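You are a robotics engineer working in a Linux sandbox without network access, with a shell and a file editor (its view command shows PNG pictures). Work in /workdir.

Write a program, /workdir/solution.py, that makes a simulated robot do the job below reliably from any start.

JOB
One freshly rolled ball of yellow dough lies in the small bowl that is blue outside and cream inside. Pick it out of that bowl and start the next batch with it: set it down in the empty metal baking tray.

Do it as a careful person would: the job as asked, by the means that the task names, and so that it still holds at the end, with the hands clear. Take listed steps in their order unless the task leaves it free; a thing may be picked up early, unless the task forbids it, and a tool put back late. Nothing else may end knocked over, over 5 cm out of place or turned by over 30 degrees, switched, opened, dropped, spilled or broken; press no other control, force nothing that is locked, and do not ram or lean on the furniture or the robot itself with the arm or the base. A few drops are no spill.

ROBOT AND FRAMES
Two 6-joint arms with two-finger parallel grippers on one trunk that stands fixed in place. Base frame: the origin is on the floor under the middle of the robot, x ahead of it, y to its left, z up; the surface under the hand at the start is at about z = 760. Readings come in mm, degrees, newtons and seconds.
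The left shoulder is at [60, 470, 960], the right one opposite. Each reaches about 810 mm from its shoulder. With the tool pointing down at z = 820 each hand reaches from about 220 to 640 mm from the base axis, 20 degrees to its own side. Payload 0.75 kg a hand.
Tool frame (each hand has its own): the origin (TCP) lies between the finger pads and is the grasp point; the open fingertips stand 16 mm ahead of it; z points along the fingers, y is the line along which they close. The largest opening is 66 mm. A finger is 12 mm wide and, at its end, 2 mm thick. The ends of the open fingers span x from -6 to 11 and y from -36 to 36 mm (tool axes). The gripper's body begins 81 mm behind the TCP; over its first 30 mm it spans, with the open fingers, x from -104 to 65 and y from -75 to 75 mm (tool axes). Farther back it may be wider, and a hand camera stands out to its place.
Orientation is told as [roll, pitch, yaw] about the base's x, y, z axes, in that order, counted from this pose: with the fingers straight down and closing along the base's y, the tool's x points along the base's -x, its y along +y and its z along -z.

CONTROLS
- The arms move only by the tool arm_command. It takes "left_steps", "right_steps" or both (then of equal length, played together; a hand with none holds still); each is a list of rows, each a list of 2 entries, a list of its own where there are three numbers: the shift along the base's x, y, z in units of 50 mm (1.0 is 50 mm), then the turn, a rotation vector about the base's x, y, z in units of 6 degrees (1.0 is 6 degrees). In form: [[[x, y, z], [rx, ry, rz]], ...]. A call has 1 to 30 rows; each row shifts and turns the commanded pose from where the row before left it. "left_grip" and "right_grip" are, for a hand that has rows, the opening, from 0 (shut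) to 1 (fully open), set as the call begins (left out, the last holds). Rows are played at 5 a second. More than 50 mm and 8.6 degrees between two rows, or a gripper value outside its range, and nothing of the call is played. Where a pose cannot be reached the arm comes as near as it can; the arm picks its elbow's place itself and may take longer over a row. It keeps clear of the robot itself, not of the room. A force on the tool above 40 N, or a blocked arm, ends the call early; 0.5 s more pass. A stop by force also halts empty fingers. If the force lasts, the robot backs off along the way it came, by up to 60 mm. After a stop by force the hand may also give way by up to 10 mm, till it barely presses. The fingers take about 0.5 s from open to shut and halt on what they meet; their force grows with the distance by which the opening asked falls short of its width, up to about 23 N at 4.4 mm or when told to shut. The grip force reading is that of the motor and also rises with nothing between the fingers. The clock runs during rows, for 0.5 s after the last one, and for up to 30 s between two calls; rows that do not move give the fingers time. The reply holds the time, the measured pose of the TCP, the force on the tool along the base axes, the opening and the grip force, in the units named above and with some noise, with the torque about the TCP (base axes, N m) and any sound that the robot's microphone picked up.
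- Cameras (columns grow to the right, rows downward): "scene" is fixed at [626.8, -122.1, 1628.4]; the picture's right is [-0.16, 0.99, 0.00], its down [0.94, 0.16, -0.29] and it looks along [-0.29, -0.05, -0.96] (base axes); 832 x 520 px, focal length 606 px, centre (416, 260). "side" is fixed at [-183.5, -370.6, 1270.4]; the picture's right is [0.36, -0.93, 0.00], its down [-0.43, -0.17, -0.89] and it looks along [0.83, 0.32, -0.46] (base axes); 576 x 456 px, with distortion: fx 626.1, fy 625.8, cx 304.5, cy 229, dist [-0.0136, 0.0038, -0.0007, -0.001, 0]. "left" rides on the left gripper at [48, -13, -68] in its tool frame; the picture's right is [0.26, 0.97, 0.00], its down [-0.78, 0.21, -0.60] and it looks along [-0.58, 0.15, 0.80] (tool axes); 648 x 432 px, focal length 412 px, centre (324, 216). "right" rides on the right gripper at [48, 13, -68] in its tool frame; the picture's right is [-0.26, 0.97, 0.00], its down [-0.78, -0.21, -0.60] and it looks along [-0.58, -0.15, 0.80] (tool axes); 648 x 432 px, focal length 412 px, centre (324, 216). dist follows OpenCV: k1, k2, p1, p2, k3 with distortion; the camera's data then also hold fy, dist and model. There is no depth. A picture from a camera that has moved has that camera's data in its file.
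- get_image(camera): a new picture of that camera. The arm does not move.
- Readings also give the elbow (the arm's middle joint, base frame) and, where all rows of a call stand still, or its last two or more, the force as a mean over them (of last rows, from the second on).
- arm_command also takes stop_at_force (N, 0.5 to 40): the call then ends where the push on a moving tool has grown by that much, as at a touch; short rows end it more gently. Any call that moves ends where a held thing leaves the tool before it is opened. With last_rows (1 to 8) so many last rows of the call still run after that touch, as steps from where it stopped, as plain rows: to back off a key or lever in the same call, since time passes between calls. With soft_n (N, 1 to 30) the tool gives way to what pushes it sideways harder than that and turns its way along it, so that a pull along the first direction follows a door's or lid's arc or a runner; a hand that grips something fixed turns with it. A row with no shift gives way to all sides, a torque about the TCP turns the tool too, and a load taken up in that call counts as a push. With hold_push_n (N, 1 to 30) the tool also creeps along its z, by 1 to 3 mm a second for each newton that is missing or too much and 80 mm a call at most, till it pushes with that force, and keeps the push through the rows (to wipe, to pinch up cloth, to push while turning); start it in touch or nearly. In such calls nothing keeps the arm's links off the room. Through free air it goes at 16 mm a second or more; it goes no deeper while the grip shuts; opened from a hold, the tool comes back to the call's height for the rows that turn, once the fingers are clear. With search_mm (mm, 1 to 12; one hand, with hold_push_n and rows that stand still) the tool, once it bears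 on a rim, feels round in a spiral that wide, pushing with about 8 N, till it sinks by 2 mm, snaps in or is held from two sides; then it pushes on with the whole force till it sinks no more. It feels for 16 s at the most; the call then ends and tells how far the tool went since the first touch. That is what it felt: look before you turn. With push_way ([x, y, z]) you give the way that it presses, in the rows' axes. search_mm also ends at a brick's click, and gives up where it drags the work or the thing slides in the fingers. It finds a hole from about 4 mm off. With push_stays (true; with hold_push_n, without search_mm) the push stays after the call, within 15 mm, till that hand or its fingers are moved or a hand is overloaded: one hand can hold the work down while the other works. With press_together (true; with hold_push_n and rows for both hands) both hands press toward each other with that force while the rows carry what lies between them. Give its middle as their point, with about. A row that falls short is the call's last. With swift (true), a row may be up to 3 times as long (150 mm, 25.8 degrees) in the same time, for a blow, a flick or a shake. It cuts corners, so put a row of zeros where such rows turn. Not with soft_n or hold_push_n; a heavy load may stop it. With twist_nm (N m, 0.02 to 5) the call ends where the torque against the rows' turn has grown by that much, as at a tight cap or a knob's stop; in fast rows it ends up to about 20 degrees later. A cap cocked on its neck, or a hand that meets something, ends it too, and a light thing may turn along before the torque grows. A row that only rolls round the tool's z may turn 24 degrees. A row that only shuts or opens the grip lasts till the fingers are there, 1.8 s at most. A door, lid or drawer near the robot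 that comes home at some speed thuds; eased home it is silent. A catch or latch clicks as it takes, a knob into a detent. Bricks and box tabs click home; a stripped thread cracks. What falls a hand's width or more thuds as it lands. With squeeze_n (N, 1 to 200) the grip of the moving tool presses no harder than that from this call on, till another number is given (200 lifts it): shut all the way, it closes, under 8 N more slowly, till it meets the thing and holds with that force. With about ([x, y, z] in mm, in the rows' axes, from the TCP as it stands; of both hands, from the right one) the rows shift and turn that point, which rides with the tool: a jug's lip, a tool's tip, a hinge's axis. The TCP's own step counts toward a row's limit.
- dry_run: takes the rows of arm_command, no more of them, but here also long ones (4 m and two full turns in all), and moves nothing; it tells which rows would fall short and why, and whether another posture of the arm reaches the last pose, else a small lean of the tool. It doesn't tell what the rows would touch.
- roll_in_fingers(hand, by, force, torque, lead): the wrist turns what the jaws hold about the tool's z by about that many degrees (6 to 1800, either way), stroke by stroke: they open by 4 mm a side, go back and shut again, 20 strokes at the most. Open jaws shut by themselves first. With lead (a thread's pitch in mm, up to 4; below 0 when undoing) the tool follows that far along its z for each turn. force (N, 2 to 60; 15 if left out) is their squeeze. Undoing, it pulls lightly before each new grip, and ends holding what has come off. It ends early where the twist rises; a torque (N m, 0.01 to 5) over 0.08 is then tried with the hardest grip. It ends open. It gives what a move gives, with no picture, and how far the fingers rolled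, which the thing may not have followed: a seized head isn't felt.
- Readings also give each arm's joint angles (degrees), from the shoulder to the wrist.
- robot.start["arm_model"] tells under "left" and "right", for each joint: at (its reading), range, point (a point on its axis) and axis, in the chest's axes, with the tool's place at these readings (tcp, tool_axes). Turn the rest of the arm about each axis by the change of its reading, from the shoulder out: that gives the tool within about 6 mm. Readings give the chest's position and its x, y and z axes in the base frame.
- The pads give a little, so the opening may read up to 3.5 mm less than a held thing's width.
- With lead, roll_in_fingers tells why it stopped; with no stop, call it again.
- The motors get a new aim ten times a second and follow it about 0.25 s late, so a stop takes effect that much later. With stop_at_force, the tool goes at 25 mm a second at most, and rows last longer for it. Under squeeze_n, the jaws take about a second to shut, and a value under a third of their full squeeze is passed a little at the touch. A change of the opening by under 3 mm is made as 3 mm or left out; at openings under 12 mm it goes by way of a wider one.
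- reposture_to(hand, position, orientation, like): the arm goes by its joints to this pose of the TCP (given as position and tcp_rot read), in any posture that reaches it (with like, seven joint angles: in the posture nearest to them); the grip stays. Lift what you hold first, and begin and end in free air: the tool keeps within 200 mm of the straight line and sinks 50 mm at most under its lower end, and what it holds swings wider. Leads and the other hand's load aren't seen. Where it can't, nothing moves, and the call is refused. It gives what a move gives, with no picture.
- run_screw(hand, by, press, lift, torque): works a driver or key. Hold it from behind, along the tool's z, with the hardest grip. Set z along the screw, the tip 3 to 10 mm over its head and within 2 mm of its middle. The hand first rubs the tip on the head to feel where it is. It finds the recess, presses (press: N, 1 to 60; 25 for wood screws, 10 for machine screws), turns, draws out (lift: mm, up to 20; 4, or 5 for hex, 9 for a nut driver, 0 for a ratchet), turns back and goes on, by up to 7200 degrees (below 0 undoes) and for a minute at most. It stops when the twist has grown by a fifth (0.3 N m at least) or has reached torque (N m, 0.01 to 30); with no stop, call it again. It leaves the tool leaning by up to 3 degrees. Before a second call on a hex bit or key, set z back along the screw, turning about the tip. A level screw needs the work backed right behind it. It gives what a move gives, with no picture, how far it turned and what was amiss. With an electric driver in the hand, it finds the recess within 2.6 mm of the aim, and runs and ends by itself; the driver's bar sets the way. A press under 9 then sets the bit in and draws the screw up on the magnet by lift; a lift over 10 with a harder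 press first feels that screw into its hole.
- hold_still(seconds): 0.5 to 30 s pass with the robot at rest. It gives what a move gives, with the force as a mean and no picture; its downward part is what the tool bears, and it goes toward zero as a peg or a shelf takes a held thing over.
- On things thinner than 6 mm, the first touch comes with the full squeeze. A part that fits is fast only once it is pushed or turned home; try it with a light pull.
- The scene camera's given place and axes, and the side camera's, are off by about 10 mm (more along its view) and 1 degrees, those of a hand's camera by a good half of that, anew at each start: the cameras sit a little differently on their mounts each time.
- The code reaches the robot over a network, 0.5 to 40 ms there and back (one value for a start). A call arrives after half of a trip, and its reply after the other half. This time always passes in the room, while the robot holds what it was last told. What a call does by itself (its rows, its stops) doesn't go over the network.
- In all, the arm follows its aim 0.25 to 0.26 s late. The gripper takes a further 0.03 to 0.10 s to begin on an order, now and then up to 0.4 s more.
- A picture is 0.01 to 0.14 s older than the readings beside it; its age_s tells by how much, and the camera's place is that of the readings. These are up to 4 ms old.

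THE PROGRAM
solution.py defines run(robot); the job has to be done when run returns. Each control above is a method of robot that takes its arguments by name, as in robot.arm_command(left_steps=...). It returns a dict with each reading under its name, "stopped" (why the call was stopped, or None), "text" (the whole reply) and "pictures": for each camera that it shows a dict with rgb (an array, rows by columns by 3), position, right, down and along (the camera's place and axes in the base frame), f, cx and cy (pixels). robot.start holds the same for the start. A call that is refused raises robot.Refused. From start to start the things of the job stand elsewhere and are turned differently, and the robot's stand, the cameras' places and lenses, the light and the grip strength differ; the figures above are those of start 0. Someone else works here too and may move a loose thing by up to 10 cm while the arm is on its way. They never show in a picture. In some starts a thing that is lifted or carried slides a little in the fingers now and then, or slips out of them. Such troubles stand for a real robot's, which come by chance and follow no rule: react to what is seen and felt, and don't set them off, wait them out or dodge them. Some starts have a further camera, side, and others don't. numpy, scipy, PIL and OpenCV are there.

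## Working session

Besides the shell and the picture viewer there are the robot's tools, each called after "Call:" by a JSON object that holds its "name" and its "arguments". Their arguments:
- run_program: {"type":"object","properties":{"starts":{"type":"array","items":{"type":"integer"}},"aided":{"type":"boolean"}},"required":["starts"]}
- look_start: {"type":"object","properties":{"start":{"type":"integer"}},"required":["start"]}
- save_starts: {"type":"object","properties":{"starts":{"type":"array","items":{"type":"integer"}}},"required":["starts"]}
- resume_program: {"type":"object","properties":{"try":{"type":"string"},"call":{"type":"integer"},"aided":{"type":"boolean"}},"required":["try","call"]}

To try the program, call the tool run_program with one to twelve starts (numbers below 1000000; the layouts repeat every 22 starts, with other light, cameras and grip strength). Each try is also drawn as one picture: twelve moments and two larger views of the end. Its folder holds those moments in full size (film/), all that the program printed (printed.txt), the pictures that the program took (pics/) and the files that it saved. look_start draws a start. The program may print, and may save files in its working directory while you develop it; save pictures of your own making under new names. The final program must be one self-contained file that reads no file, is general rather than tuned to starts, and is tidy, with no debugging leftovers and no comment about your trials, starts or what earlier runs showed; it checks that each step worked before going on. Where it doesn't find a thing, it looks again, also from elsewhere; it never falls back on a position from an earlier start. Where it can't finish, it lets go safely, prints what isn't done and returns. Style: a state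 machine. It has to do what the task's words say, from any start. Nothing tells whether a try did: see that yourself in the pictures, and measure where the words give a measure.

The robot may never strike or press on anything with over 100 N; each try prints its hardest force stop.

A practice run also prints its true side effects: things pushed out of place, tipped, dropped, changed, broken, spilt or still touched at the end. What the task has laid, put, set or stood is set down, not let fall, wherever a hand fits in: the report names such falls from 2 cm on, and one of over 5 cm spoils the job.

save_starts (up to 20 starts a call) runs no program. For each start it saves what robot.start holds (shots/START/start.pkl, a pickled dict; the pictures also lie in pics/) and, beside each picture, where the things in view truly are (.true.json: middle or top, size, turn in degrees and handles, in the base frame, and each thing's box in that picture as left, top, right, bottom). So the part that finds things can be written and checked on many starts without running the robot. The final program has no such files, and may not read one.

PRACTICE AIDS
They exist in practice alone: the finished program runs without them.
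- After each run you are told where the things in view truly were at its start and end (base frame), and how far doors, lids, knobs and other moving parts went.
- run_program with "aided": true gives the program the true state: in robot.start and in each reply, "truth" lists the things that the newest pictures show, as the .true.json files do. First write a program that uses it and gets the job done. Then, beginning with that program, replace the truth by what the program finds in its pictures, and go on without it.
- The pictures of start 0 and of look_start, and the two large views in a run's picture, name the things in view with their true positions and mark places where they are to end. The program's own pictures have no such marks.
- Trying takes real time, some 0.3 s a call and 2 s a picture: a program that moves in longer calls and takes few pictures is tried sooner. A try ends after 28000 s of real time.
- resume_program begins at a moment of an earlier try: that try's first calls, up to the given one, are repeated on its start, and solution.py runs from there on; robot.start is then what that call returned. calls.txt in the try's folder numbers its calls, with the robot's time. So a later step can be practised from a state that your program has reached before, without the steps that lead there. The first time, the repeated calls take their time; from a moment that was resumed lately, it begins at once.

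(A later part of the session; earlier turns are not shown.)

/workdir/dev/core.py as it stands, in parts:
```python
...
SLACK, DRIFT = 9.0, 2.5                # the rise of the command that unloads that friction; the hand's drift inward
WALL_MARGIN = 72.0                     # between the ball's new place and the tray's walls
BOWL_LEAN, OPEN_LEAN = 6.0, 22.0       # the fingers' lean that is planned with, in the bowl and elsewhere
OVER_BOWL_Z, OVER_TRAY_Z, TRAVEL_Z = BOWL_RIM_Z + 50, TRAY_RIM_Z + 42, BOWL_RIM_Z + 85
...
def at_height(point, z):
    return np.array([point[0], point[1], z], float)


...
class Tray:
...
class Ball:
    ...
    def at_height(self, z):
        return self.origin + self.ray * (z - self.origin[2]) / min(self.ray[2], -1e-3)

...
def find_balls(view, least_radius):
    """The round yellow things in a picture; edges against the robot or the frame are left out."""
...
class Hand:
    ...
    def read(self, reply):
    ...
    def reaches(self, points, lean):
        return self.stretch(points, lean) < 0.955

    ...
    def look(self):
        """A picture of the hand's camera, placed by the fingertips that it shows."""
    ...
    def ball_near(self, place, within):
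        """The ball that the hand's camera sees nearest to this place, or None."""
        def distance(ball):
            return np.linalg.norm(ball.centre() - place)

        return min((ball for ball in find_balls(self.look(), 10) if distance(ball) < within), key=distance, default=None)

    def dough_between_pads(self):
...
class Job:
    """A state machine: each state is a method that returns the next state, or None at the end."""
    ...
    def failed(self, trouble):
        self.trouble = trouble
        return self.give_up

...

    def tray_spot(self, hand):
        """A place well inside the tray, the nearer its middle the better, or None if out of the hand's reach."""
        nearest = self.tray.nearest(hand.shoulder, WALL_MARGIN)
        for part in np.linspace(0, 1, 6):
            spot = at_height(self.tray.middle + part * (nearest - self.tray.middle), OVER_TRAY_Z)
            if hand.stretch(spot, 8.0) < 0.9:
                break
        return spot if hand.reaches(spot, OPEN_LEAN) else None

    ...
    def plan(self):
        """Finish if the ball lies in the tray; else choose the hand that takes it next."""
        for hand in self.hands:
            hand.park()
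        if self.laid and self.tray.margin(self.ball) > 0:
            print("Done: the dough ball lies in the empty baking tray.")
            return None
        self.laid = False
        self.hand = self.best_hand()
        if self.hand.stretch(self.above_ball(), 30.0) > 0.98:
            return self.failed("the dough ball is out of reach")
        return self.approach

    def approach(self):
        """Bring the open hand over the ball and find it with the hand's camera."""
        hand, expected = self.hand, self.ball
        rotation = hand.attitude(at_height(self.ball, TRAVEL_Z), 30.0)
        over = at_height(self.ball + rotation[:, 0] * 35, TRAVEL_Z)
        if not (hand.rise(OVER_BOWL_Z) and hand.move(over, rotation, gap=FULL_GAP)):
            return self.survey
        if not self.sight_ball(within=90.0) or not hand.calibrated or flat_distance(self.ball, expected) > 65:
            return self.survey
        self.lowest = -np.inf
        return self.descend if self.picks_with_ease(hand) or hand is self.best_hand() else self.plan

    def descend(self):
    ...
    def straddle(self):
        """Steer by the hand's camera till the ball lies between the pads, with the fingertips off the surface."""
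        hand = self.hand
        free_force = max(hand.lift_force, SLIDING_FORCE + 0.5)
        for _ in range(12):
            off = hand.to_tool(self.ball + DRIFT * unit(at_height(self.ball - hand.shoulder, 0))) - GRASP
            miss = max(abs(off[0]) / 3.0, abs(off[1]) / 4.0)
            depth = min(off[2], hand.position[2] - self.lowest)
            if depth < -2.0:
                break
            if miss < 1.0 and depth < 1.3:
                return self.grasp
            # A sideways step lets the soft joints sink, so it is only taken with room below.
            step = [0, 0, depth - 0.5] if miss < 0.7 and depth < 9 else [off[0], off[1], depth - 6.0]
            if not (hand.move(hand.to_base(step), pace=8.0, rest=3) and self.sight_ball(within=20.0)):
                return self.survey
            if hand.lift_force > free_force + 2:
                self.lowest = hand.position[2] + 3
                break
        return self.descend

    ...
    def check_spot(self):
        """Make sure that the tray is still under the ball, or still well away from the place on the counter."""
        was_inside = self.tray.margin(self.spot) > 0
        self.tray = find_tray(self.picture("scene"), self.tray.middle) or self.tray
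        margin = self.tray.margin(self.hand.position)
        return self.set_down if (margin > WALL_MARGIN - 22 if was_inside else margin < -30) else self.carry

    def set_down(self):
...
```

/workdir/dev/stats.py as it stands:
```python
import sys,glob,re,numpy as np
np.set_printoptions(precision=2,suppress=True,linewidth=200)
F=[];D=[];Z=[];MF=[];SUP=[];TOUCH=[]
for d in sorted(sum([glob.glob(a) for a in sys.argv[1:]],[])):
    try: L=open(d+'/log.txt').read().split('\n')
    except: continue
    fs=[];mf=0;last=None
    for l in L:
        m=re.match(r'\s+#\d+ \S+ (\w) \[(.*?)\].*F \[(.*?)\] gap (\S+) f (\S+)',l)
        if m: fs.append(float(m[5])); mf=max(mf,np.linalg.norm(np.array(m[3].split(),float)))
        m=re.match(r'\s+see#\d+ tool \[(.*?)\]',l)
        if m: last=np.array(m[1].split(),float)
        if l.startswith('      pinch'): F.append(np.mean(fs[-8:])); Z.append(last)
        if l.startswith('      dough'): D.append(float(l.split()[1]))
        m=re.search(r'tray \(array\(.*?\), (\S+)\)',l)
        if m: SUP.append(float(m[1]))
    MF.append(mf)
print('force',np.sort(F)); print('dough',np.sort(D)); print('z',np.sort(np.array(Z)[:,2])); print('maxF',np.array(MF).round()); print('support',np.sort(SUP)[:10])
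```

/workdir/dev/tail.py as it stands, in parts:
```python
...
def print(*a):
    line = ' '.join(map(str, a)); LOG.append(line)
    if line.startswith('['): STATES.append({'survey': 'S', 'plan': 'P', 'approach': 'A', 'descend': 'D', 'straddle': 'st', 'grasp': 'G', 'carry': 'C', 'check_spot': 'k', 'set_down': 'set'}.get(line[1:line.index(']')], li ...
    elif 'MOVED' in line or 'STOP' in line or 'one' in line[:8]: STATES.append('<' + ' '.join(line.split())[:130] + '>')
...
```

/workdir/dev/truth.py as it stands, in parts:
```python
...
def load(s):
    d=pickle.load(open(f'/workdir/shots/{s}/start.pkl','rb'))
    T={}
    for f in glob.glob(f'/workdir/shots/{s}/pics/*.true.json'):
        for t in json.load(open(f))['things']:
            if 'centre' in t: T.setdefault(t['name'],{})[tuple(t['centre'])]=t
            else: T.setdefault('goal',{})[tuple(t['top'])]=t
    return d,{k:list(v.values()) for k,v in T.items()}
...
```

Call:
{"name": "run_program", "arguments": {"starts": [44,45,46,47,48,49,50,51,52,53,54,55], "aided": true}}

```text
start 44: the program ran to its end; ended at 87 s after 79 calls; force stops 0; side effects: none; picture: runs/021_start44/film.png
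truly, at the start (base frame, mm): dough ball middle [400.0, -340.0, 778.0]; spare baking tray top [531.0, -28.0, 763.0], turned 86.0 degrees; small bowl middle [400.0, -340.0, 794.0], turned -90.0 degrees; dough ball middle [614.0, -553.0, 773.0]; dough ball middle [650.0, -366.0, 774.0]; spare baking tray middle [531.0, -28.0, 774.0], turned 86.0 degrees; dough ball middle [661.0, -461.0, 774.0]; dough ball middle [662.0, -410.0, 773.0]; dough ball middle [661.0, -505.0, 772.0]; tray of dough balls middle [666.0, -475.0, 774.0], turned -87.0 degrees; dough ball middle [661.0, -556.0, 774.0]; dough ball middle [697.0, -406.0, 772.0]; dough ball middle [702.0, -447.0, 773.0]; dough ball middle [699.0, -367.0, 774.0]; dough ball middle [707.0, -503.0, 773.0]; dough ball middle [673.0, -603.0, 774.0]
truly, at the end (base frame, mm): dough ball middle [454.0, -72.0, 771.0]; spare baking tray top [531.0, -28.0, 763.0], turned 86.0 degrees; small bowl middle [400.0, -340.0, 794.0], turned -90.0 degrees; countertop oven timer dial middle [643.0, 358.0, 1025.0], turned to 0.0 degrees (shut 0.0, open 270.0); dough ball middle [614.0, -553.0, 773.0]
truly, parts that move: countertop oven timer dial turns from 0 (shut) to 270 (open) degrees: 0 at the start, 0 to 0 on the way, 0 at the end
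('slip', 'right', 0.55) S P A D st G p1 C <#29 34.5 r [ 437.2 -183.8 887.9] rot [ 0.4 -3.7 35. ] F [-6. -4.3 -1.9] gap 22.0 f 0.1 STOP : injected slip> [lost] t S P A D st G p1 C k set S P <Done: the dough ball lies in the empty baking tray.>

start 45: the program ran to its end; ended at 91 s after 78 calls; force stops 0; side effects: none; picture: runs/021_start45/film.png
truly, at the start (base frame, mm): dough ball middle [400.0, -340.0, 778.0]; spare baking tray top [530.0, -24.0, 763.0], turned -12.0 degrees; small bowl middle [400.0, -340.0, 794.0], turned -90.0 degrees; spare baking tray middle [530.0, -24.0, 774.0], turned -12.0 degrees; dough ball middle [650.0, -366.0, 774.0]; dough ball middle [662.0, -409.0, 773.0]; dough ball middle [661.0, -461.0, 774.0]; dough ball middle [699.0, -367.0, 774.0]; dough ball middle [697.0, -406.0, 772.0]; dough ball middle [614.0, -552.0, 773.0]; tray of dough balls middle [666.0, -474.0, 774.0], turned -87.0 degrees; dough ball middle [661.0, -505.0, 772.0]; dough ball middle [702.0, -447.0, 773.0]; dough ball middle [740.0, -360.0, 773.0]; dough ball middle [661.0, -555.0, 774.0]; dough ball middle [707.0, -503.0, 773.0]
truly, at the end (base frame, mm): dough ball middle [449.0, -79.0, 772.0]; spare baking tray top [528.0, -24.0, 763.0], turned -13.0 degrees; small bowl middle [400.0, -340.0, 794.0], turned -90.0 degrees; countertop oven timer dial middle [643.0, 358.0, 1025.0], turned to 0.0 degrees (shut 0.0, open 270.0); countertop oven temperature dial middle [643.0, 358.0, 1147.0], turned to 0.0 degrees (shut 0.0, open 270.0); dough ball middle [614.0, -552.0, 773.0]
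truly, parts that move: countertop oven timer dial turns from 0 (shut) to 270 (open) degrees: 0 at the start, 0 to 0 on the way, 0 at the end; countertop oven temperature dial turns from 0 (shut) to 270 (open) degrees: 0 at the start, 0 to 0 on the way, 0 at the end; countertop oven door turns from 0 (shut) to 88 (open) degrees: -0 at the start, -0 to -0 on the way, -0 at the end
('slip', 'right', 1.0) S P A D st G p1 C <#29 35.3 r [454.1 -69.5 887.1] rot [-0.1 -4.8 45.8] F [-16.4 -17. -1.6] gap 22.1 f 0.1 STOP : injected slip> [lost] t S P A D st G p1 C k set S P <Done: the dough ball lies in the empty baking tray.>

start 46: the program ran to its end; ended at 134 s after 120 calls; force stops 0; side effects: none; picture: runs/021_start46/film.png
truly, at the start (base frame, mm): dough ball middle [400.0, -140.0, 778.0]; spare baking tray top [543.0, 151.0, 763.0], turned -8.0 degrees; small bowl middle [400.0, -140.0, 794.0], turned -90.0 degrees; spare baking tray middle [543.0, 151.0, 774.0], turned -8.0 degrees
truly, at the end (base frame, mm): dough ball middle [548.0, 177.0, 772.0]; spare baking tray top [542.0, 152.0, 763.0], turned -8.0 degrees; small bowl middle [400.0, -140.0, 794.0], turned -90.0 degrees; dough ball middle [614.0, -353.0, 773.0]
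('lift',) S P A D st G p1 <#26 30.0 r [ 397. -143.1 825. ] rot [-0.2 1.8 45.2] F [-1.6 -2. -8.8] gap 23.1 f 0.0 STOP : injected slip> [lost] t S P A D st G p1 C k set S P A D st G p1 C k set S P <Done: the dough ball lies in the empty baking tray.>

start 47: the program ran to its end; ended at 141 s after 124 calls; force stops 0; side effects: none; picture: runs/021_start47/film.png
truly, at the start (base frame, mm): dough ball middle [400.0, -140.0, 778.0]; spare baking tray top [622.0, 242.0, 763.0], turned 90.0 degrees; small bowl middle [400.0, -140.0, 794.0], turned -90.0 degrees; spare baking tray middle [622.0, 242.0, 774.0], turned 90.0 degrees; dough ball middle [650.0, -166.0, 774.0]; countertop oven timer dial middle [643.0, 558.0, 1025.0], turned to 0.0 degrees (shut 0.0, open 270.0); dough ball middle [662.0, -210.0, 773.0]; dough ball middle [661.0, -261.0, 774.0]; dough ball middle [699.0, -167.0, 774.0]; countertop oven temperature dial middle [643.0, 558.0, 1147.0], turned to 0.0 degrees (shut 0.0, open 270.0); dough ball middle [614.0, -353.0, 773.0]; dough ball middle [697.0, -206.0, 772.0]; tray of dough balls middle [666.0, -275.0, 774.0], turned -87.0 degrees; dough ball middle [661.0, -305.0, 772.0]; dough ball middle [702.0, -247.0, 773.0]; dough ball middle [740.0, -160.0, 773.0]
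truly, at the end (base frame, mm): dough ball middle [577.0, 261.0, 771.0]; spare baking tray top [622.0, 242.0, 763.0], turned 90.0 degrees; small bowl middle [400.0, -140.0, 794.0], turned -90.0 degrees; countertop oven timer dial middle [643.0, 558.0, 1025.0], turned to 0.0 degrees (shut 0.0, open 270.0); countertop oven temperature dial middle [643.0, 558.0, 1147.0], turned to 0.0 degrees (shut 0.0, open 270.0); dough ball middle [614.0, -353.0, 773.0]
truly, parts that move: countertop oven timer dial turns from 0 (shut) to 270 (open) degrees: 0 at the start, 0 to 0 on the way, 0 at the end; countertop oven temperature dial turns from 0 (shut) to 270 (open) degrees: 0 at the start, 0 to 0 on the way, 0 at the end
('slip', 'left', 0.45) S P A D st G p1 C k set S P A D st G p1 C <#73 86.0 l [427.7 112.5 843.1] rot [ 0.4 -0.6 -44.6] F [ 12.2 -12.7 -5.2] gap 23.9 f 0.0 STOP : injected slip> [lost] t S P A D st G p1 C k set S P <Done: the dough ball lies in the empty baking tray.>

start 48: the program ran to its end; ended at 129 s after 113 calls; force stops 0; side effects: none; picture: runs/021_start48/film.png
truly, at the start (base frame, mm): dough ball middle [400.0, -140.0, 778.0]; spare baking tray top [546.0, 249.0, 763.0], turned -103.0 degrees; small bowl middle [400.0, -140.0, 794.0], turned -90.0 degrees; spare baking tray middle [546.0, 249.0, 774.0], turned -103.0 degrees; countertop oven timer dial middle [643.0, 558.0, 1025.0], turned to 0.0 degrees (shut 0.0, open 270.0)
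truly, at the end (base frame, mm): dough ball middle [563.0, 233.0, 771.0]; spare baking tray top [546.0, 249.0, 763.0], turned -103.0 degrees; small bowl middle [400.0, -140.0, 794.0], turned -90.0 degrees; countertop oven timer dial middle [643.0, 558.0, 1025.0], turned to 0.0 degrees (shut 0.0, open 270.0); spare baking tray middle [546.0, 249.0, 774.0], turned -103.0 degrees; dough ball middle [614.0, -353.0, 773.0]
truly, parts that move: countertop oven timer dial turns from 0 (shut) to 270 (open) degrees: 0 at the start, 0 to 0 on the way, 0 at the end
('ball', -70, 60) S P A S P A D st G p0 p1 C k set S P A D st G p1 C k set S P <Done: the dough ball lies in the empty baking tray.>

start 49: the program ran to its end; ended at 106 s after 90 calls; force stops 0; side effects: none; picture: runs/021_start49/film.png
truly, at the start (base frame, mm): dough ball middle [400.0, -140.0, 778.0]; spare baking tray top [535.0, 143.0, 763.0], turned 5.0 degrees; spare baking tray middle [535.0, 143.0, 774.0], turned 5.0 degrees; small bowl middle [400.0, -140.0, 794.0], turned -90.0 degrees; dough ball middle [650.0, -166.0, 774.0]
truly, at the end (base frame, mm): dough ball middle [513.0, 140.0, 771.0]; spare baking tray top [535.0, 143.0, 763.0], turned 5.0 degrees; small bowl middle [400.0, -140.0, 794.0], turned -90.0 degrees; dough ball middle [614.0, -353.0, 773.0]
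('tray', -60, -70) S P A D st G p1 C k set S P A D st G p1 C k set S P <Done: the dough ball lies in the empty baking tray.>

start 50: the program ran to its end; ended at 111 s after 91 calls; force stops 0; side effects: none; picture: runs/021_start50/film.png
truly, at the start (base frame, mm): dough ball middle [400.0, -40.0, 778.0]; spare baking tray top [546.0, 291.0, 763.0], turned 96.0 degrees; small bowl middle [400.0, -40.0, 794.0], turned -90.0 degrees; spare baking tray middle [546.0, 291.0, 774.0], turned 96.0 degrees; dough ball middle [650.0, -66.0, 774.0]; dough ball middle [662.0, -109.0, 773.0]
truly, at the end (base frame, mm): dough ball middle [547.0, 300.0, 772.0]; spare baking tray top [546.0, 291.0, 763.0], turned 96.0 degrees; spare baking tray middle [546.0, 291.0, 774.0], turned 96.0 degrees
('blind', 2, False) S P A D st G p1 C k set S P A D st G p1 C k set S P <Done: the dough ball lies in the empty baking tray.>

start 51: the program ran to its end; ended at 63 s after 56 calls; force stops 0; side effects: none; picture: runs/021_start51/film.png
truly, at the start (base frame, mm): dough ball middle [400.0, -240.0, 778.0]; spare baking tray top [534.0, 95.0, 763.0], turned -175.0 degrees; small bowl middle [400.0, -240.0, 794.0], turned -90.0 degrees; spare baking tray middle [534.0, 95.0, 774.0], turned -175.0 degrees; dough ball middle [650.0, -266.0, 774.0]; dough ball middle [662.0, -310.0, 773.0]; dough ball middle [661.0, -361.0, 774.0]; dough ball middle [614.0, -453.0, 773.0]; dough ball middle [699.0, -267.0, 774.0]; tray of dough balls middle [666.0, -375.0, 774.0], turned -87.0 degrees; dough ball middle [697.0, -306.0, 772.0]; dough ball middle [661.0, -405.0, 772.0]; dough ball middle [702.0, -347.0, 773.0]
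truly, at the end (base frame, mm): dough ball middle [453.0, 28.0, 772.0]; spare baking tray top [534.0, 94.0, 763.0], turned -175.0 degrees; small bowl middle [400.0, -240.0, 794.0], turned -90.0 degrees; countertop oven temperature dial middle [643.0, 458.0, 1147.0], turned to 0.0 degrees (shut 0.0, open 270.0); dough ball middle [614.0, -453.0, 773.0]
truly, parts that move: countertop oven temperature dial turns from 0 (shut) to 270 (open) degrees: 0 at the start, 0 to 0 on the way, 0 at the end
('tray', 60, 60) S P A D st G p0 p1 C k set S P <Done: the dough ball lies in the empty baking tray.>

start 52: the program ran to its end; ended at 112 s after 75 calls; force stops 0; side effects: none; picture: runs/021_start52/film.png
truly, at the start (base frame, mm): dough ball middle [400.0, -340.0, 778.0]; spare baking tray top [541.0, -47.0, 763.0], turned -85.0 degrees; small bowl middle [400.0, -340.0, 794.0], turned -90.0 degrees; spare baking tray middle [541.0, -47.0, 774.0], turned -85.0 degrees
truly, at the end (base frame, mm): dough ball middle [513.0, -107.0, 773.0]; spare baking tray top [540.0, -46.0, 763.0], turned -85.0 degrees; small bowl middle [400.0, -340.0, 794.0], turned -90.0 degrees; dough ball middle [614.0, -552.0, 773.0]; dough ball middle [650.0, -366.0, 774.0]; dough ball middle [662.0, -409.0, 773.0]; dough ball middle [661.0, -461.0, 774.0]
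('blind', 99, True) S P A D st G p1 C k set S P <Done: the dough ball lies in the empty baking tray.>

start 53: the program ran to its end; ended at 90 s after 80 calls; force stops 0; side effects: none; picture: runs/021_start53/film.png
truly, at the start (base frame, mm): dough ball middle [400.0, -40.0, 778.0]; spare baking tray top [545.0, 286.0, 763.0], turned -87.0 degrees; small bowl middle [400.0, -40.0, 794.0], turned -90.0 degrees; spare baking tray middle [545.0, 286.0, 774.0], turned -87.0 degrees
truly, at the end (base frame, mm): dough ball middle [573.0, 278.0, 772.0]; spare baking tray top [545.0, 286.0, 763.0], turned -87.0 degrees; spare baking tray middle [545.0, 286.0, 774.0], turned -87.0 degrees
('slip', 'right', 0.5) S P A D st G p1 C <#30 35.2 r [342. 7.8 886.6] rot [ 0.1 -2.7 59.3] F [10.2 16.7 -2.5] gap 22.0 f 0.0 STOP : injected slip> [lost] t S P A D st G p1 C k set S P <Done: the dough ball lies in the empty baking tray.>

start 54: the program ran to its end; ended at 157 s after 146 calls; force stops 0; side effects: none; picture: runs/021_start54/film.png
truly, at the start (base frame, mm): dough ball middle [450.0, -90.0, 778.0]; spare baking tray top [591.0, 157.0, 763.0], turned -178.0 degrees; small bowl middle [450.0, -90.0, 794.0], turned -90.0 degrees; spare baking tray middle [591.0, 157.0, 774.0], turned -178.0 degrees
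truly, at the end (base frame, mm): dough ball middle [554.0, 192.0, 770.0]; spare baking tray top [591.0, 157.0, 763.0], turned -178.0 degrees; small bowl middle [448.0, -91.0, 794.0], turned -89.0 degrees
('slip', 'right', 0.3) S P A D st G p1 C <#30 34.2 r [434.6 -71.5 887.8] rot [ 0.1 0.8 46.6] F [10.1 9.3 -4.3] gap 22.0 f 0.1 STOP : injected slip> [lost] t S P A D st D st G p1 C k set S P A D st G p1 C k set S P <Done: the dough ball lies in the empty baking tray.>

start 55: the program ran to its end; ended at 106 s after 90 calls; force stops 0; side effects: none; picture: runs/021_start55/film.png
truly, at the start (base frame, mm): dough ball middle [400.0, -40.0, 778.0]; spare baking tray top [547.0, 229.0, 763.0], turned 180.0 degrees; small bowl middle [400.0, -40.0, 794.0], turned -90.0 degrees; spare baking tray middle [547.0, 229.0, 774.0], turned 180.0 degrees
truly, at the end (base frame, mm): dough ball middle [547.0, 243.0, 771.0]; spare baking tray top [547.0, 229.0, 763.0], turned 180.0 degrees; spare baking tray middle [547.0, 229.0, 774.0], turned 180.0 degrees
('ball', 30, -40) S P A D st G p1 C k set S P A D st G p1 C k set S P <Done: the dough ball lies in the empty baking tray.>
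```

```bash
cd /workdir && sed -n '/\[lost/,/\[carry/p' runs/021_start54/log.txt | cut -c1-175 | grep -v 'gap 2[0-4]\.[0-9] f' | head -60; for s in 44 45 47 53; do echo $s; grep -A12 '\[lost' runs/021_start$s/log.txt | grep -E 'bowl' | cut -c1-170; done; grep -E 'bowl|^\[|spot' runs/021_start52/log.txt runs/021_start50/log.txt -h | cut -c1-170 | grep -vE '^\[(plan|appr|desc|stra|gras|carr|chec|set_)'; python3 dev/stats.py 'runs/021_*'
```

```text
[lost] t=34.2 #32
[survey] t=34.2 #32
    #33 37.4 r [ 274.4 -417.4 1023.6] rot [-0.4 -2.   0.5] F [11.5  4.4  2.8] gap 66.0 f 0.0
   bowl [458. -98. 827.] ball [434.6 -82.3 773. ] tray (array([595.9, 145. ]), 0.69) T [431. -73. 778.] top+13 ext [28. 25.]
[plan] t=37.4 #34
[approach] t=37.4 #34
    #35 43.0 r [ 407.1 -113.   910.1] rot [ 0.5 -0.4 45.2] F [-12.9 -14.4  -3.3] gap 66.0 f 0.1
      see#36 tool [-43.6   4.3 133.9] size [135.4] w 25.3 oval 1.14 axis 15 base [434.6 -77.5 776.5] T [431. -73. 778.] top+13 ext [28. 25.]
[descend] t=43.0 #36
    #37 47.1 r [435.9 -78.1 855.3] rot [ -1.1  -0.4 -33.2] F [-14.8 -15.8  -0. ] gap 40.0 f 0.0
      see#38 tool [ 3.2  1.9 77.7] size [78.2] w 26.5 oval 1.13 axis 15 base [433.9 -76.4 777.5] T [431. -73. 778.] top+13 ext [28. 25.]
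    #39 48.9 r [438.8 -75.  814.5] rot [  0.5  -0.3 -33.7] F [2.2 3.4 5. ] gap 40.0 f 0.0
      see#40 tool [ 5.7 -3.3 36.9] size [37.4] w 26.6 oval 1.13 axis 17 base [432.6 -74.4 777.5] T [431. -73. 778.] top+13 ext [28. 25.]
[straddle] t=48.9 #40
    #41 50.9 r [437.8 -76.4 793.3] rot [  0.5  -0.3 -33.7] F [2.6 3.5 4.8] gap 40.0 f 0.1
      see#42 tool [ 6.9 -0.9 15.9] size [16.5] w 26.5 oval 1.12 axis 17 base [431.7 -73.2 777.4] T [431. -73. 778.] top+13 ext [28. 25.]
    #43 52.3 r [436.4 -75.4 790.8] rot [  0.2  -0.3 -33.7] F [-3.7 -4.9  4.4] gap 40.0 f 0.1
      see#44 tool [ 5.5 -0.2 13.4] size [14.1] w 26.5 oval 1.12 axis 17 base [431.8 -72.5 777.3] T [431. -73. 778.] top+13 ext [28. 25.]
    #45 53.6 r [435.9 -75.8 788.5] rot [  0.1  -0.2 -33.7] F [-5.5 -6.9  5.5] gap 39.6 f 0.0
      see#46 tool [ 5.5  0.3 11. ] size [11.5] w 26.5 oval 1.12 axis 15 base [431.5 -72.5 777.5] T [431. -72. 778.] top+13 ext [28. 25.]
    #47 55.0 r [435.9 -75.7 788.4] rot [  0.2  -0.2 -33.7] F [-2.6 -4.   6.8] gap 39.6 f 0.0
      see#48 tool [ 5.5  0.2 11. ] size [11.6] w 26.4 oval 1.12 axis 14 base [431.5 -72.5 777.4] T [431. -72. 778.] top+13 ext [28. 25.]
    #49 56.3 r [436.1 -75.5 788.4] rot [  0.2  -0.2 -33.7] F [-7.8 -9.   7.9] gap 39.6 f 0.1
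      see#50 tool [ 5.6  0.2 10.9] size [11.4] w 26.5 oval 1.12 axis 16 base [431.6 -72.3 777.5] T [431. -72. 778.] top+13 ext [28. 24.]
[descend] t=56.3 #50
    #51 58.5 r [430.9 -78.7 826.8] rot [ -2.4   0.2 -33.7] F [-0.1 -0.9 -8.4] gap 40.0 f 0.0
      see#52 tool [ 1.8  4.5 49.2] size [49.8] w 26.5 oval 1.12 axis 16 base [430.7 -75.6 777.4] T [429. -74. 778.] top+13 ext [28. 25.]
    #53 59.9 r [433.8 -75.4 815.2] rot [  0.2   0.3 -34.1] F [17.4 19.1 -4.3] gap 40.0 f 0.0
      see#54 tool [ 3.1 -1.8 37.7] size [38.2] w 26.6 oval 1.12 axis 17 base [430.2 -75.  777.5] T [429. -74. 778.] top+13 ext [28. 25.]
[straddle] t=59.9 #54
    #55 61.8 r [436.5 -73.2 811.8] rot [  1.7   0.1 -34.1] F [ 8.9 10.4  0.8] gap 40.0 f 0.0
      see#56 tool [ 4.2 -6.1 34.2] size [34.8] w 26.6 oval 1.12 axis 17 base [430.2 -75.  777.4] T [429. -74. 778.] top+13 ext [28. 25.]
    #57 63.6 r [436.1 -73.8 804. ] rot [  2.4   0.  -34.1] F [4.8 5.5 3.1] gap 40.0 f 0.1
      see#58 tool [ 4.9 -5.2 26.5] size [27.1] w 26.6 oval 1.12 axis 17 base [429.8 -74.4 777.3] T [429. -74. 778.] top+13 ext [28. 25.]
    #59 65.2 r [433.8 -76.1 797.2] rot [  2.3   0.  -34.1] F [5.  5.8 3.3] gap 40.0 f 0.1
      see#60 tool [ 5.1 -1.7 19.9] size [20.6] w 26.5 oval 1.12 axis 16 base [429.  -74.  777.3] T [429. -74. 778.] top+13 ext [28. 25.]
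    #61 66.5 r [434.7 -75.4 796.4] rot [  2.7  -0.1 -34.1] F [1.9 2.5 5.1] gap 40.0 f 0.0
      see#62 tool [ 5.5 -2.9 19. ] size [19.7] w 26.5 oval 1.11 axis 16 base [429.1 -74.  777.3] T [429. -74. 778.] top+13 ext [28. 25.]
    #63 67.9 r [435.2 -75.1 792.1] rot [  2.8  -0.1 -34.1] F [2.3 3.  5. ] gap 40.0 f 0.0
      see#64 tool [ 5.9 -2.9 14.6] size [15.3] w 26.6 oval 1.11 axis 17 base [429.1 -73.6 777.3] T [429. -74. 778.] top+13 ext [28. 25.]
[grasp] t=67.9 #64
    #65 69.0 r [433.3 -77.1 791.7] rot [  2.    0.  -34.1] F [-1.9 -1.1  0. ] gap 40.0 f 0.0
    #66 70.0 r [433.1 -77.5 791.7] rot [  1.9   0.1 -34.1] F [-1.4 -0.6 -0.2] gap 31.0 f 0.0
      pinch 23.1 -> 23.0 True
      dough 24.1
      holds#79 True T [427. -74. 871.] top+13 ext [28. 23.]
[carry] t=79.5 #79
44
   bowl [ 378. -338.  827.] ball [ 417.  -179.4  773. ] tray (array([514.6, -20.1]), 0.89) T [ 436. -185.  770.] top+13 ext [27. 26.]
45
   bowl [ 404. -340.  827.] ball [460.6 -68.  773. ] tray (array([532.1, -15.8]), 0.75) T [456. -71. 773.] top+13 ext [24. 26.]
47
   bowl [ 392. -144.  827.] ball [414.6 104.  773. ] tray (array([609. , 227.5]), 0.85) T [426. 116. 769.] top+14 ext [19. 18.]
53
   bowl [428. -42. 827.] ball [358.7  -5.3 773. ] tray (array([573.6, 291. ]), 0.88) T [339.   1. 838.] top+13 ext [27. 26.]
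[survey] t=0.0 #0
   bowl [ 386. -318.  827.] ball [ 387.5 -317.3  773. ] tray (array([568.4, -32.3]), 0.48) T [ 400. -340.  778.] top+13 ext [28. 25.]
   spot [ 511.6 -113.4  829. ] tray [568.4 -32.3] 0.48 [541.0, -47.0, 774.0]
   spot [ 511.6 -113.4  829. ] tray [568.4 -32.3] 0.48 [541.0, -47.0, 774.0]
[survey] t=75.1 #56
   bowl [ 386. -318.  827.] ball [492.2 -92.1 773. ] tray (array([565.7, -28.7]), 0.5) T [ 513. -107.  773.] top+14 ext [26. 26.]
[survey] t=0.0 #0
   bowl [402. -24. 827.] ball [401.3 -25.1 773. ] tray (array([557.3, 282.4]), 0.85) T [400. -40. 778.] top+13 ext [28. 25.]
   spot [270.  48. 829.] tray [553.2 302.1] 0.77 [546.0, 291.0, 774.0]
   spot [270.  48. 829.] tray [553.4 300.1] 0.78 [546.0, 291.0, 774.0]
[survey] t=51.5 #43
   bowl [396. -20. 827.] ball [271.9  64.3 773. ] tray (array([553.4, 300.1]), 0.78) T [271.  46. 770.] top+13 ext [26. 22.]
   spot [553.4 300.1 829. ] tray [553.4 300.1] 0.71 [546.0, 291.0, 774.0]
   spot [553.4 300.1 829. ] tray [553.4 300.1] 0.65 [546.0, 291.0, 774.0]
[survey] t=105.5 #87
   bowl [396. -20. 827.] ball [541.8 310.4 773. ] tray (array([541.3, 300.8]), 0.78) T [547. 300. 772.] top+13 ext [21. 22.]
force [0.05 0.14 0.16 0.16 0.19 0.2  0.21 0.21 0.21 0.21 0.23 0.23 0.24 0.26 0.26 0.26 0.28 0.29 0.31 0.31 0.31 0.35 0.35 0.36 0.38 0.39 0.41]
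dough [ 0.   0.   0.   0.   0.   0.   0.   0.   0.   0.   3.7  3.7 18.1 20.3 20.7 21.2 21.6 22.  22.  22.1 22.4 22.6 22.7 22.8 22.9 23.1 23.2 23.3 23.8 24.  24.  24.1 24.3 24.3 24.4 24.5 24.5 24.5 24.6
 24.6 24.6 24.7 24.7 24.8 24.8 24.9 25.  25.1 25.1 25.2 25.5 25.6 25.6 25.8 25.8]
z [ 8.5  8.7  9.3  9.4  9.5  9.5  9.5  9.6  9.6  9.7  9.7  9.8  9.9 10.  10.  10.  10.2 10.3 10.5 10.5 10.5 10.6 10.6 10.6 10.6 10.8 14.6]
maxF [28. 29. 27. 27. 24. 25. 25. 25. 27. 26. 26. 27.]
support [0.48 0.5  0.68 0.68 0.68 0.69 0.7  0.71 0.74 0.75]
```

View /workdir/runs/021_start54/film.png

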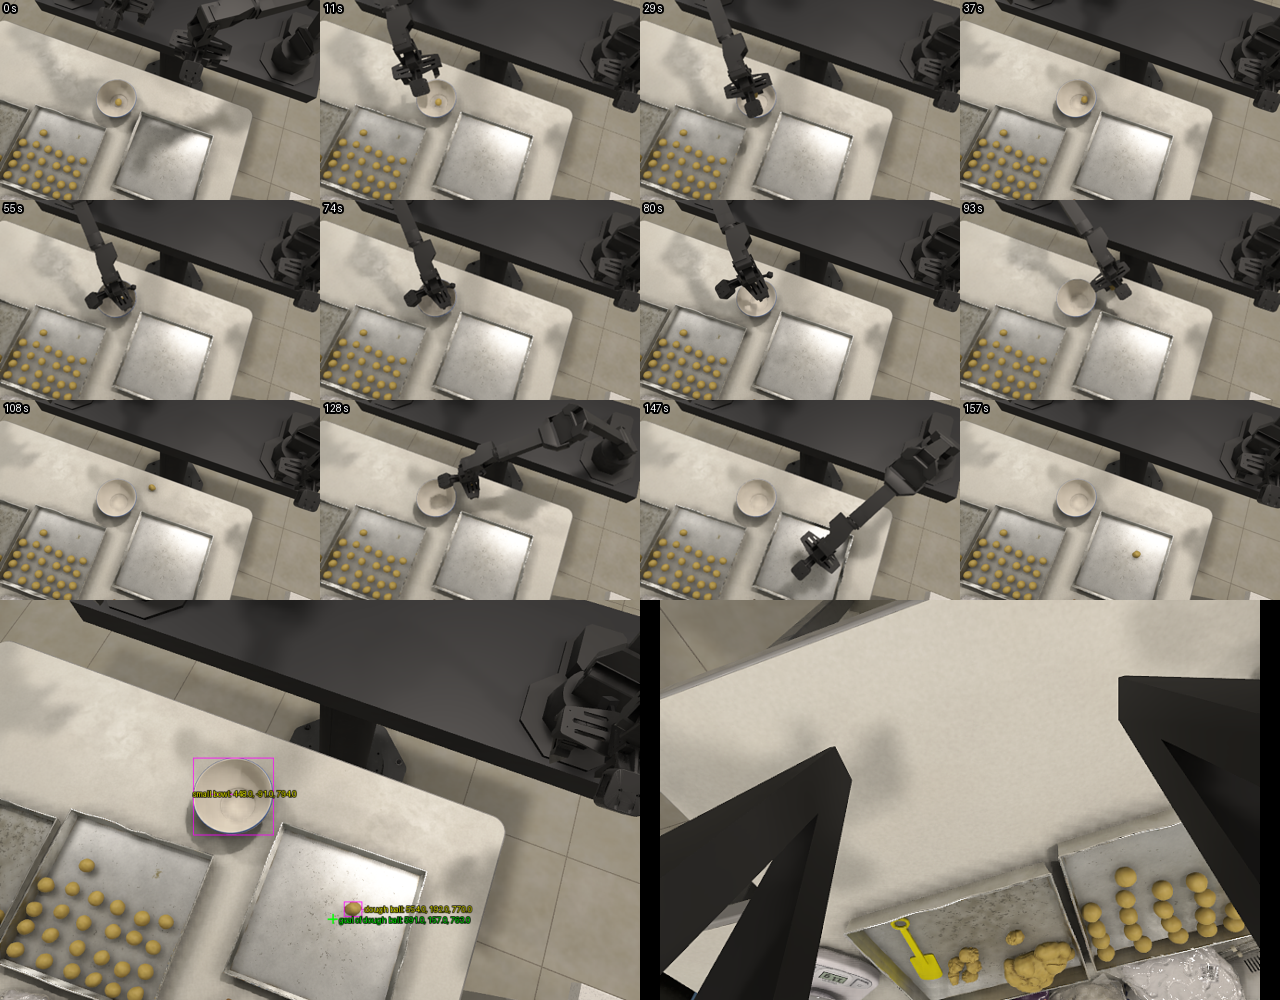

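```bash
cd /workdir && python3 - <<'EOF'
s=open('dev/core.py').read()
def rep(a,b):
    global s
    assert s.count(a)==1,(s.count(a),a)
    s=s.replace(a,b)
rep('''            if depth < -2.0:
                break
            if miss < 1.0 and depth < 1.3:
                return self.grasp
''','''            touching = hand.lift_force > free_force + 2
            if miss < 1.0 and -2.0 < depth < (3.5 if touching else 1.3):
                return self.grasp
            if touching:
                self.lowest = hand.position[2] + 2
            if touching or depth <= -2.0:
                break
''')
rep('''                return self.survey
            if hand.lift_force > free_force + 2:
                self.lowest = hand.position[2] + 3
                break
        return self.descend
''','''                return self.survey
        return self.descend
''')
rep('''WALL_MARGIN = 72.0                     # between the ball's new place and the tray's walls
''','''WALL_MARGINS = 72.0, 56.0, 42.0        # between the ball's new place and the tray's walls, the best first
''')
rep('''    def tray_spot(self, hand):
        """A place well inside the tray, the nearer its middle the better, or None if out of the hand's reach."""
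        nearest = self.tray.nearest(hand.shoulder, WALL_MARGIN)
''','''    def wall_margin(self):
        """The widest margin to the tray's walls that leaves a place within some hand's reach."""
        def reached(margin):
            return any(hand.reaches(at_height(self.tray.nearest(hand.shoulder, margin), OVER_TRAY_Z), OPEN_LEAN)
                       for hand in self.hands)

        return next(filter(reached, WALL_MARGINS), WALL_MARGINS[-1])

    def tray_spot(self, hand):
        """A place well inside the tray, the nearer its middle the better, or None if out of the hand's reach."""
        nearest = self.tray.nearest(hand.shoulder, self.wall_margin())
''')
rep('''        return self.set_down if (margin > WALL_MARGIN - 22 if was_inside else margin < -30) else self.carry
''','''        in_place = margin > 0.7 * self.wall_margin() if was_inside else margin < -30
        return self.set_down if in_place else self.carry
''')
rep('''            return self.failed("the dough ball is out of reach")
''','''            return self.failed("the dough ball is out of reach")
        if all(self.tray_spot(hand) is None for hand in self.hands):
            return self.failed("the tray is out of reach")
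''')
rep('''        return min((ball for ball in find_balls(self.look(), 10) if distance(ball) < within), key=distance, default=None)
''','''        near = [ball for ball in find_balls(self.look(), 10) if distance(ball) < within]
        return min(near, key=distance, default=None)
''')
open('dev/core.py','w').write(s)
EOF
awk 'length>120{print FILENAME": "FNR": "length}' dev/core.py; python3 -m pyflakes dev/core.py 2>&1 | head
python3 - <<'EOF'
import sys,pickle,numpy as np
sys.path.insert(0,'dev'); from core import *
class R: start=pickle.load(open('shots/0/start.pkl','rb'))
j=Job(R); h=j.hands[0]; print(h.shoulder,h.arm_length,h.hand_length)
for lean,z in ((6,OVER_BOWL_Z),(12,OVER_BOWL_Z),(22,OVER_TRAY_Z),(30,OVER_TRAY_Z)):
    print(lean,max(d for d in range(400,800) if h.reaches(np.array([h.shoulder[0]+d,h.shoulder[1],z]),lean)))
bad=0;n=0;M=Counter()
for (x,y,a) in [(531,-28,86),(530,-24,-12),(543,151,-8),(622,242,90),(546,249,-103),(534,95,-175),(541,-47,-85),(591,157,-178),(570,13,-93),(630,232,73),(540,21,14),(541,128,95)]:
    for t in range(0,360,15):
        c,s=np.cos(np.radians(a)),np.sin(np.radians(a))
        j.tray=Tray(np.array([x,y])+125*np.array([np.cos(np.radians(t)),np.sin(np.radians(t))]),np.array([[c,-s],[s,c]]),1)
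        n+=1; M[j.wall_margin()]+=1; bad+=all(j.tray_spot(h) is None for h in j.hands)
print(n,bad,M)
EOF
```

```text
python3.13: No module named pyflakes
[  59.9 -470.   960. ] 605.847564360017 199.70513263308982
6 587
12 609
22 650
30 676
288 0 Counter({72.0: 276, 56.0: 9, 42.0: 3})
```

```bash
cd /workdir && cat dev/core.py dev/tail.py > solution.py; python3 -c "
import solution,random
random.seed(5)
L=[random.randrange(10,45000)*22+k for k in range(22)]
print(L[:11],L[11:])"
```

```text
[898304, 368501, 517134, 940305, 764416, 42025, 671556, 359289, 935910, 74985, 226368] [163449, 536262, 676513, 355732, 549201, 784206, 147241, 827724, 359719, 19138, 312707]
```

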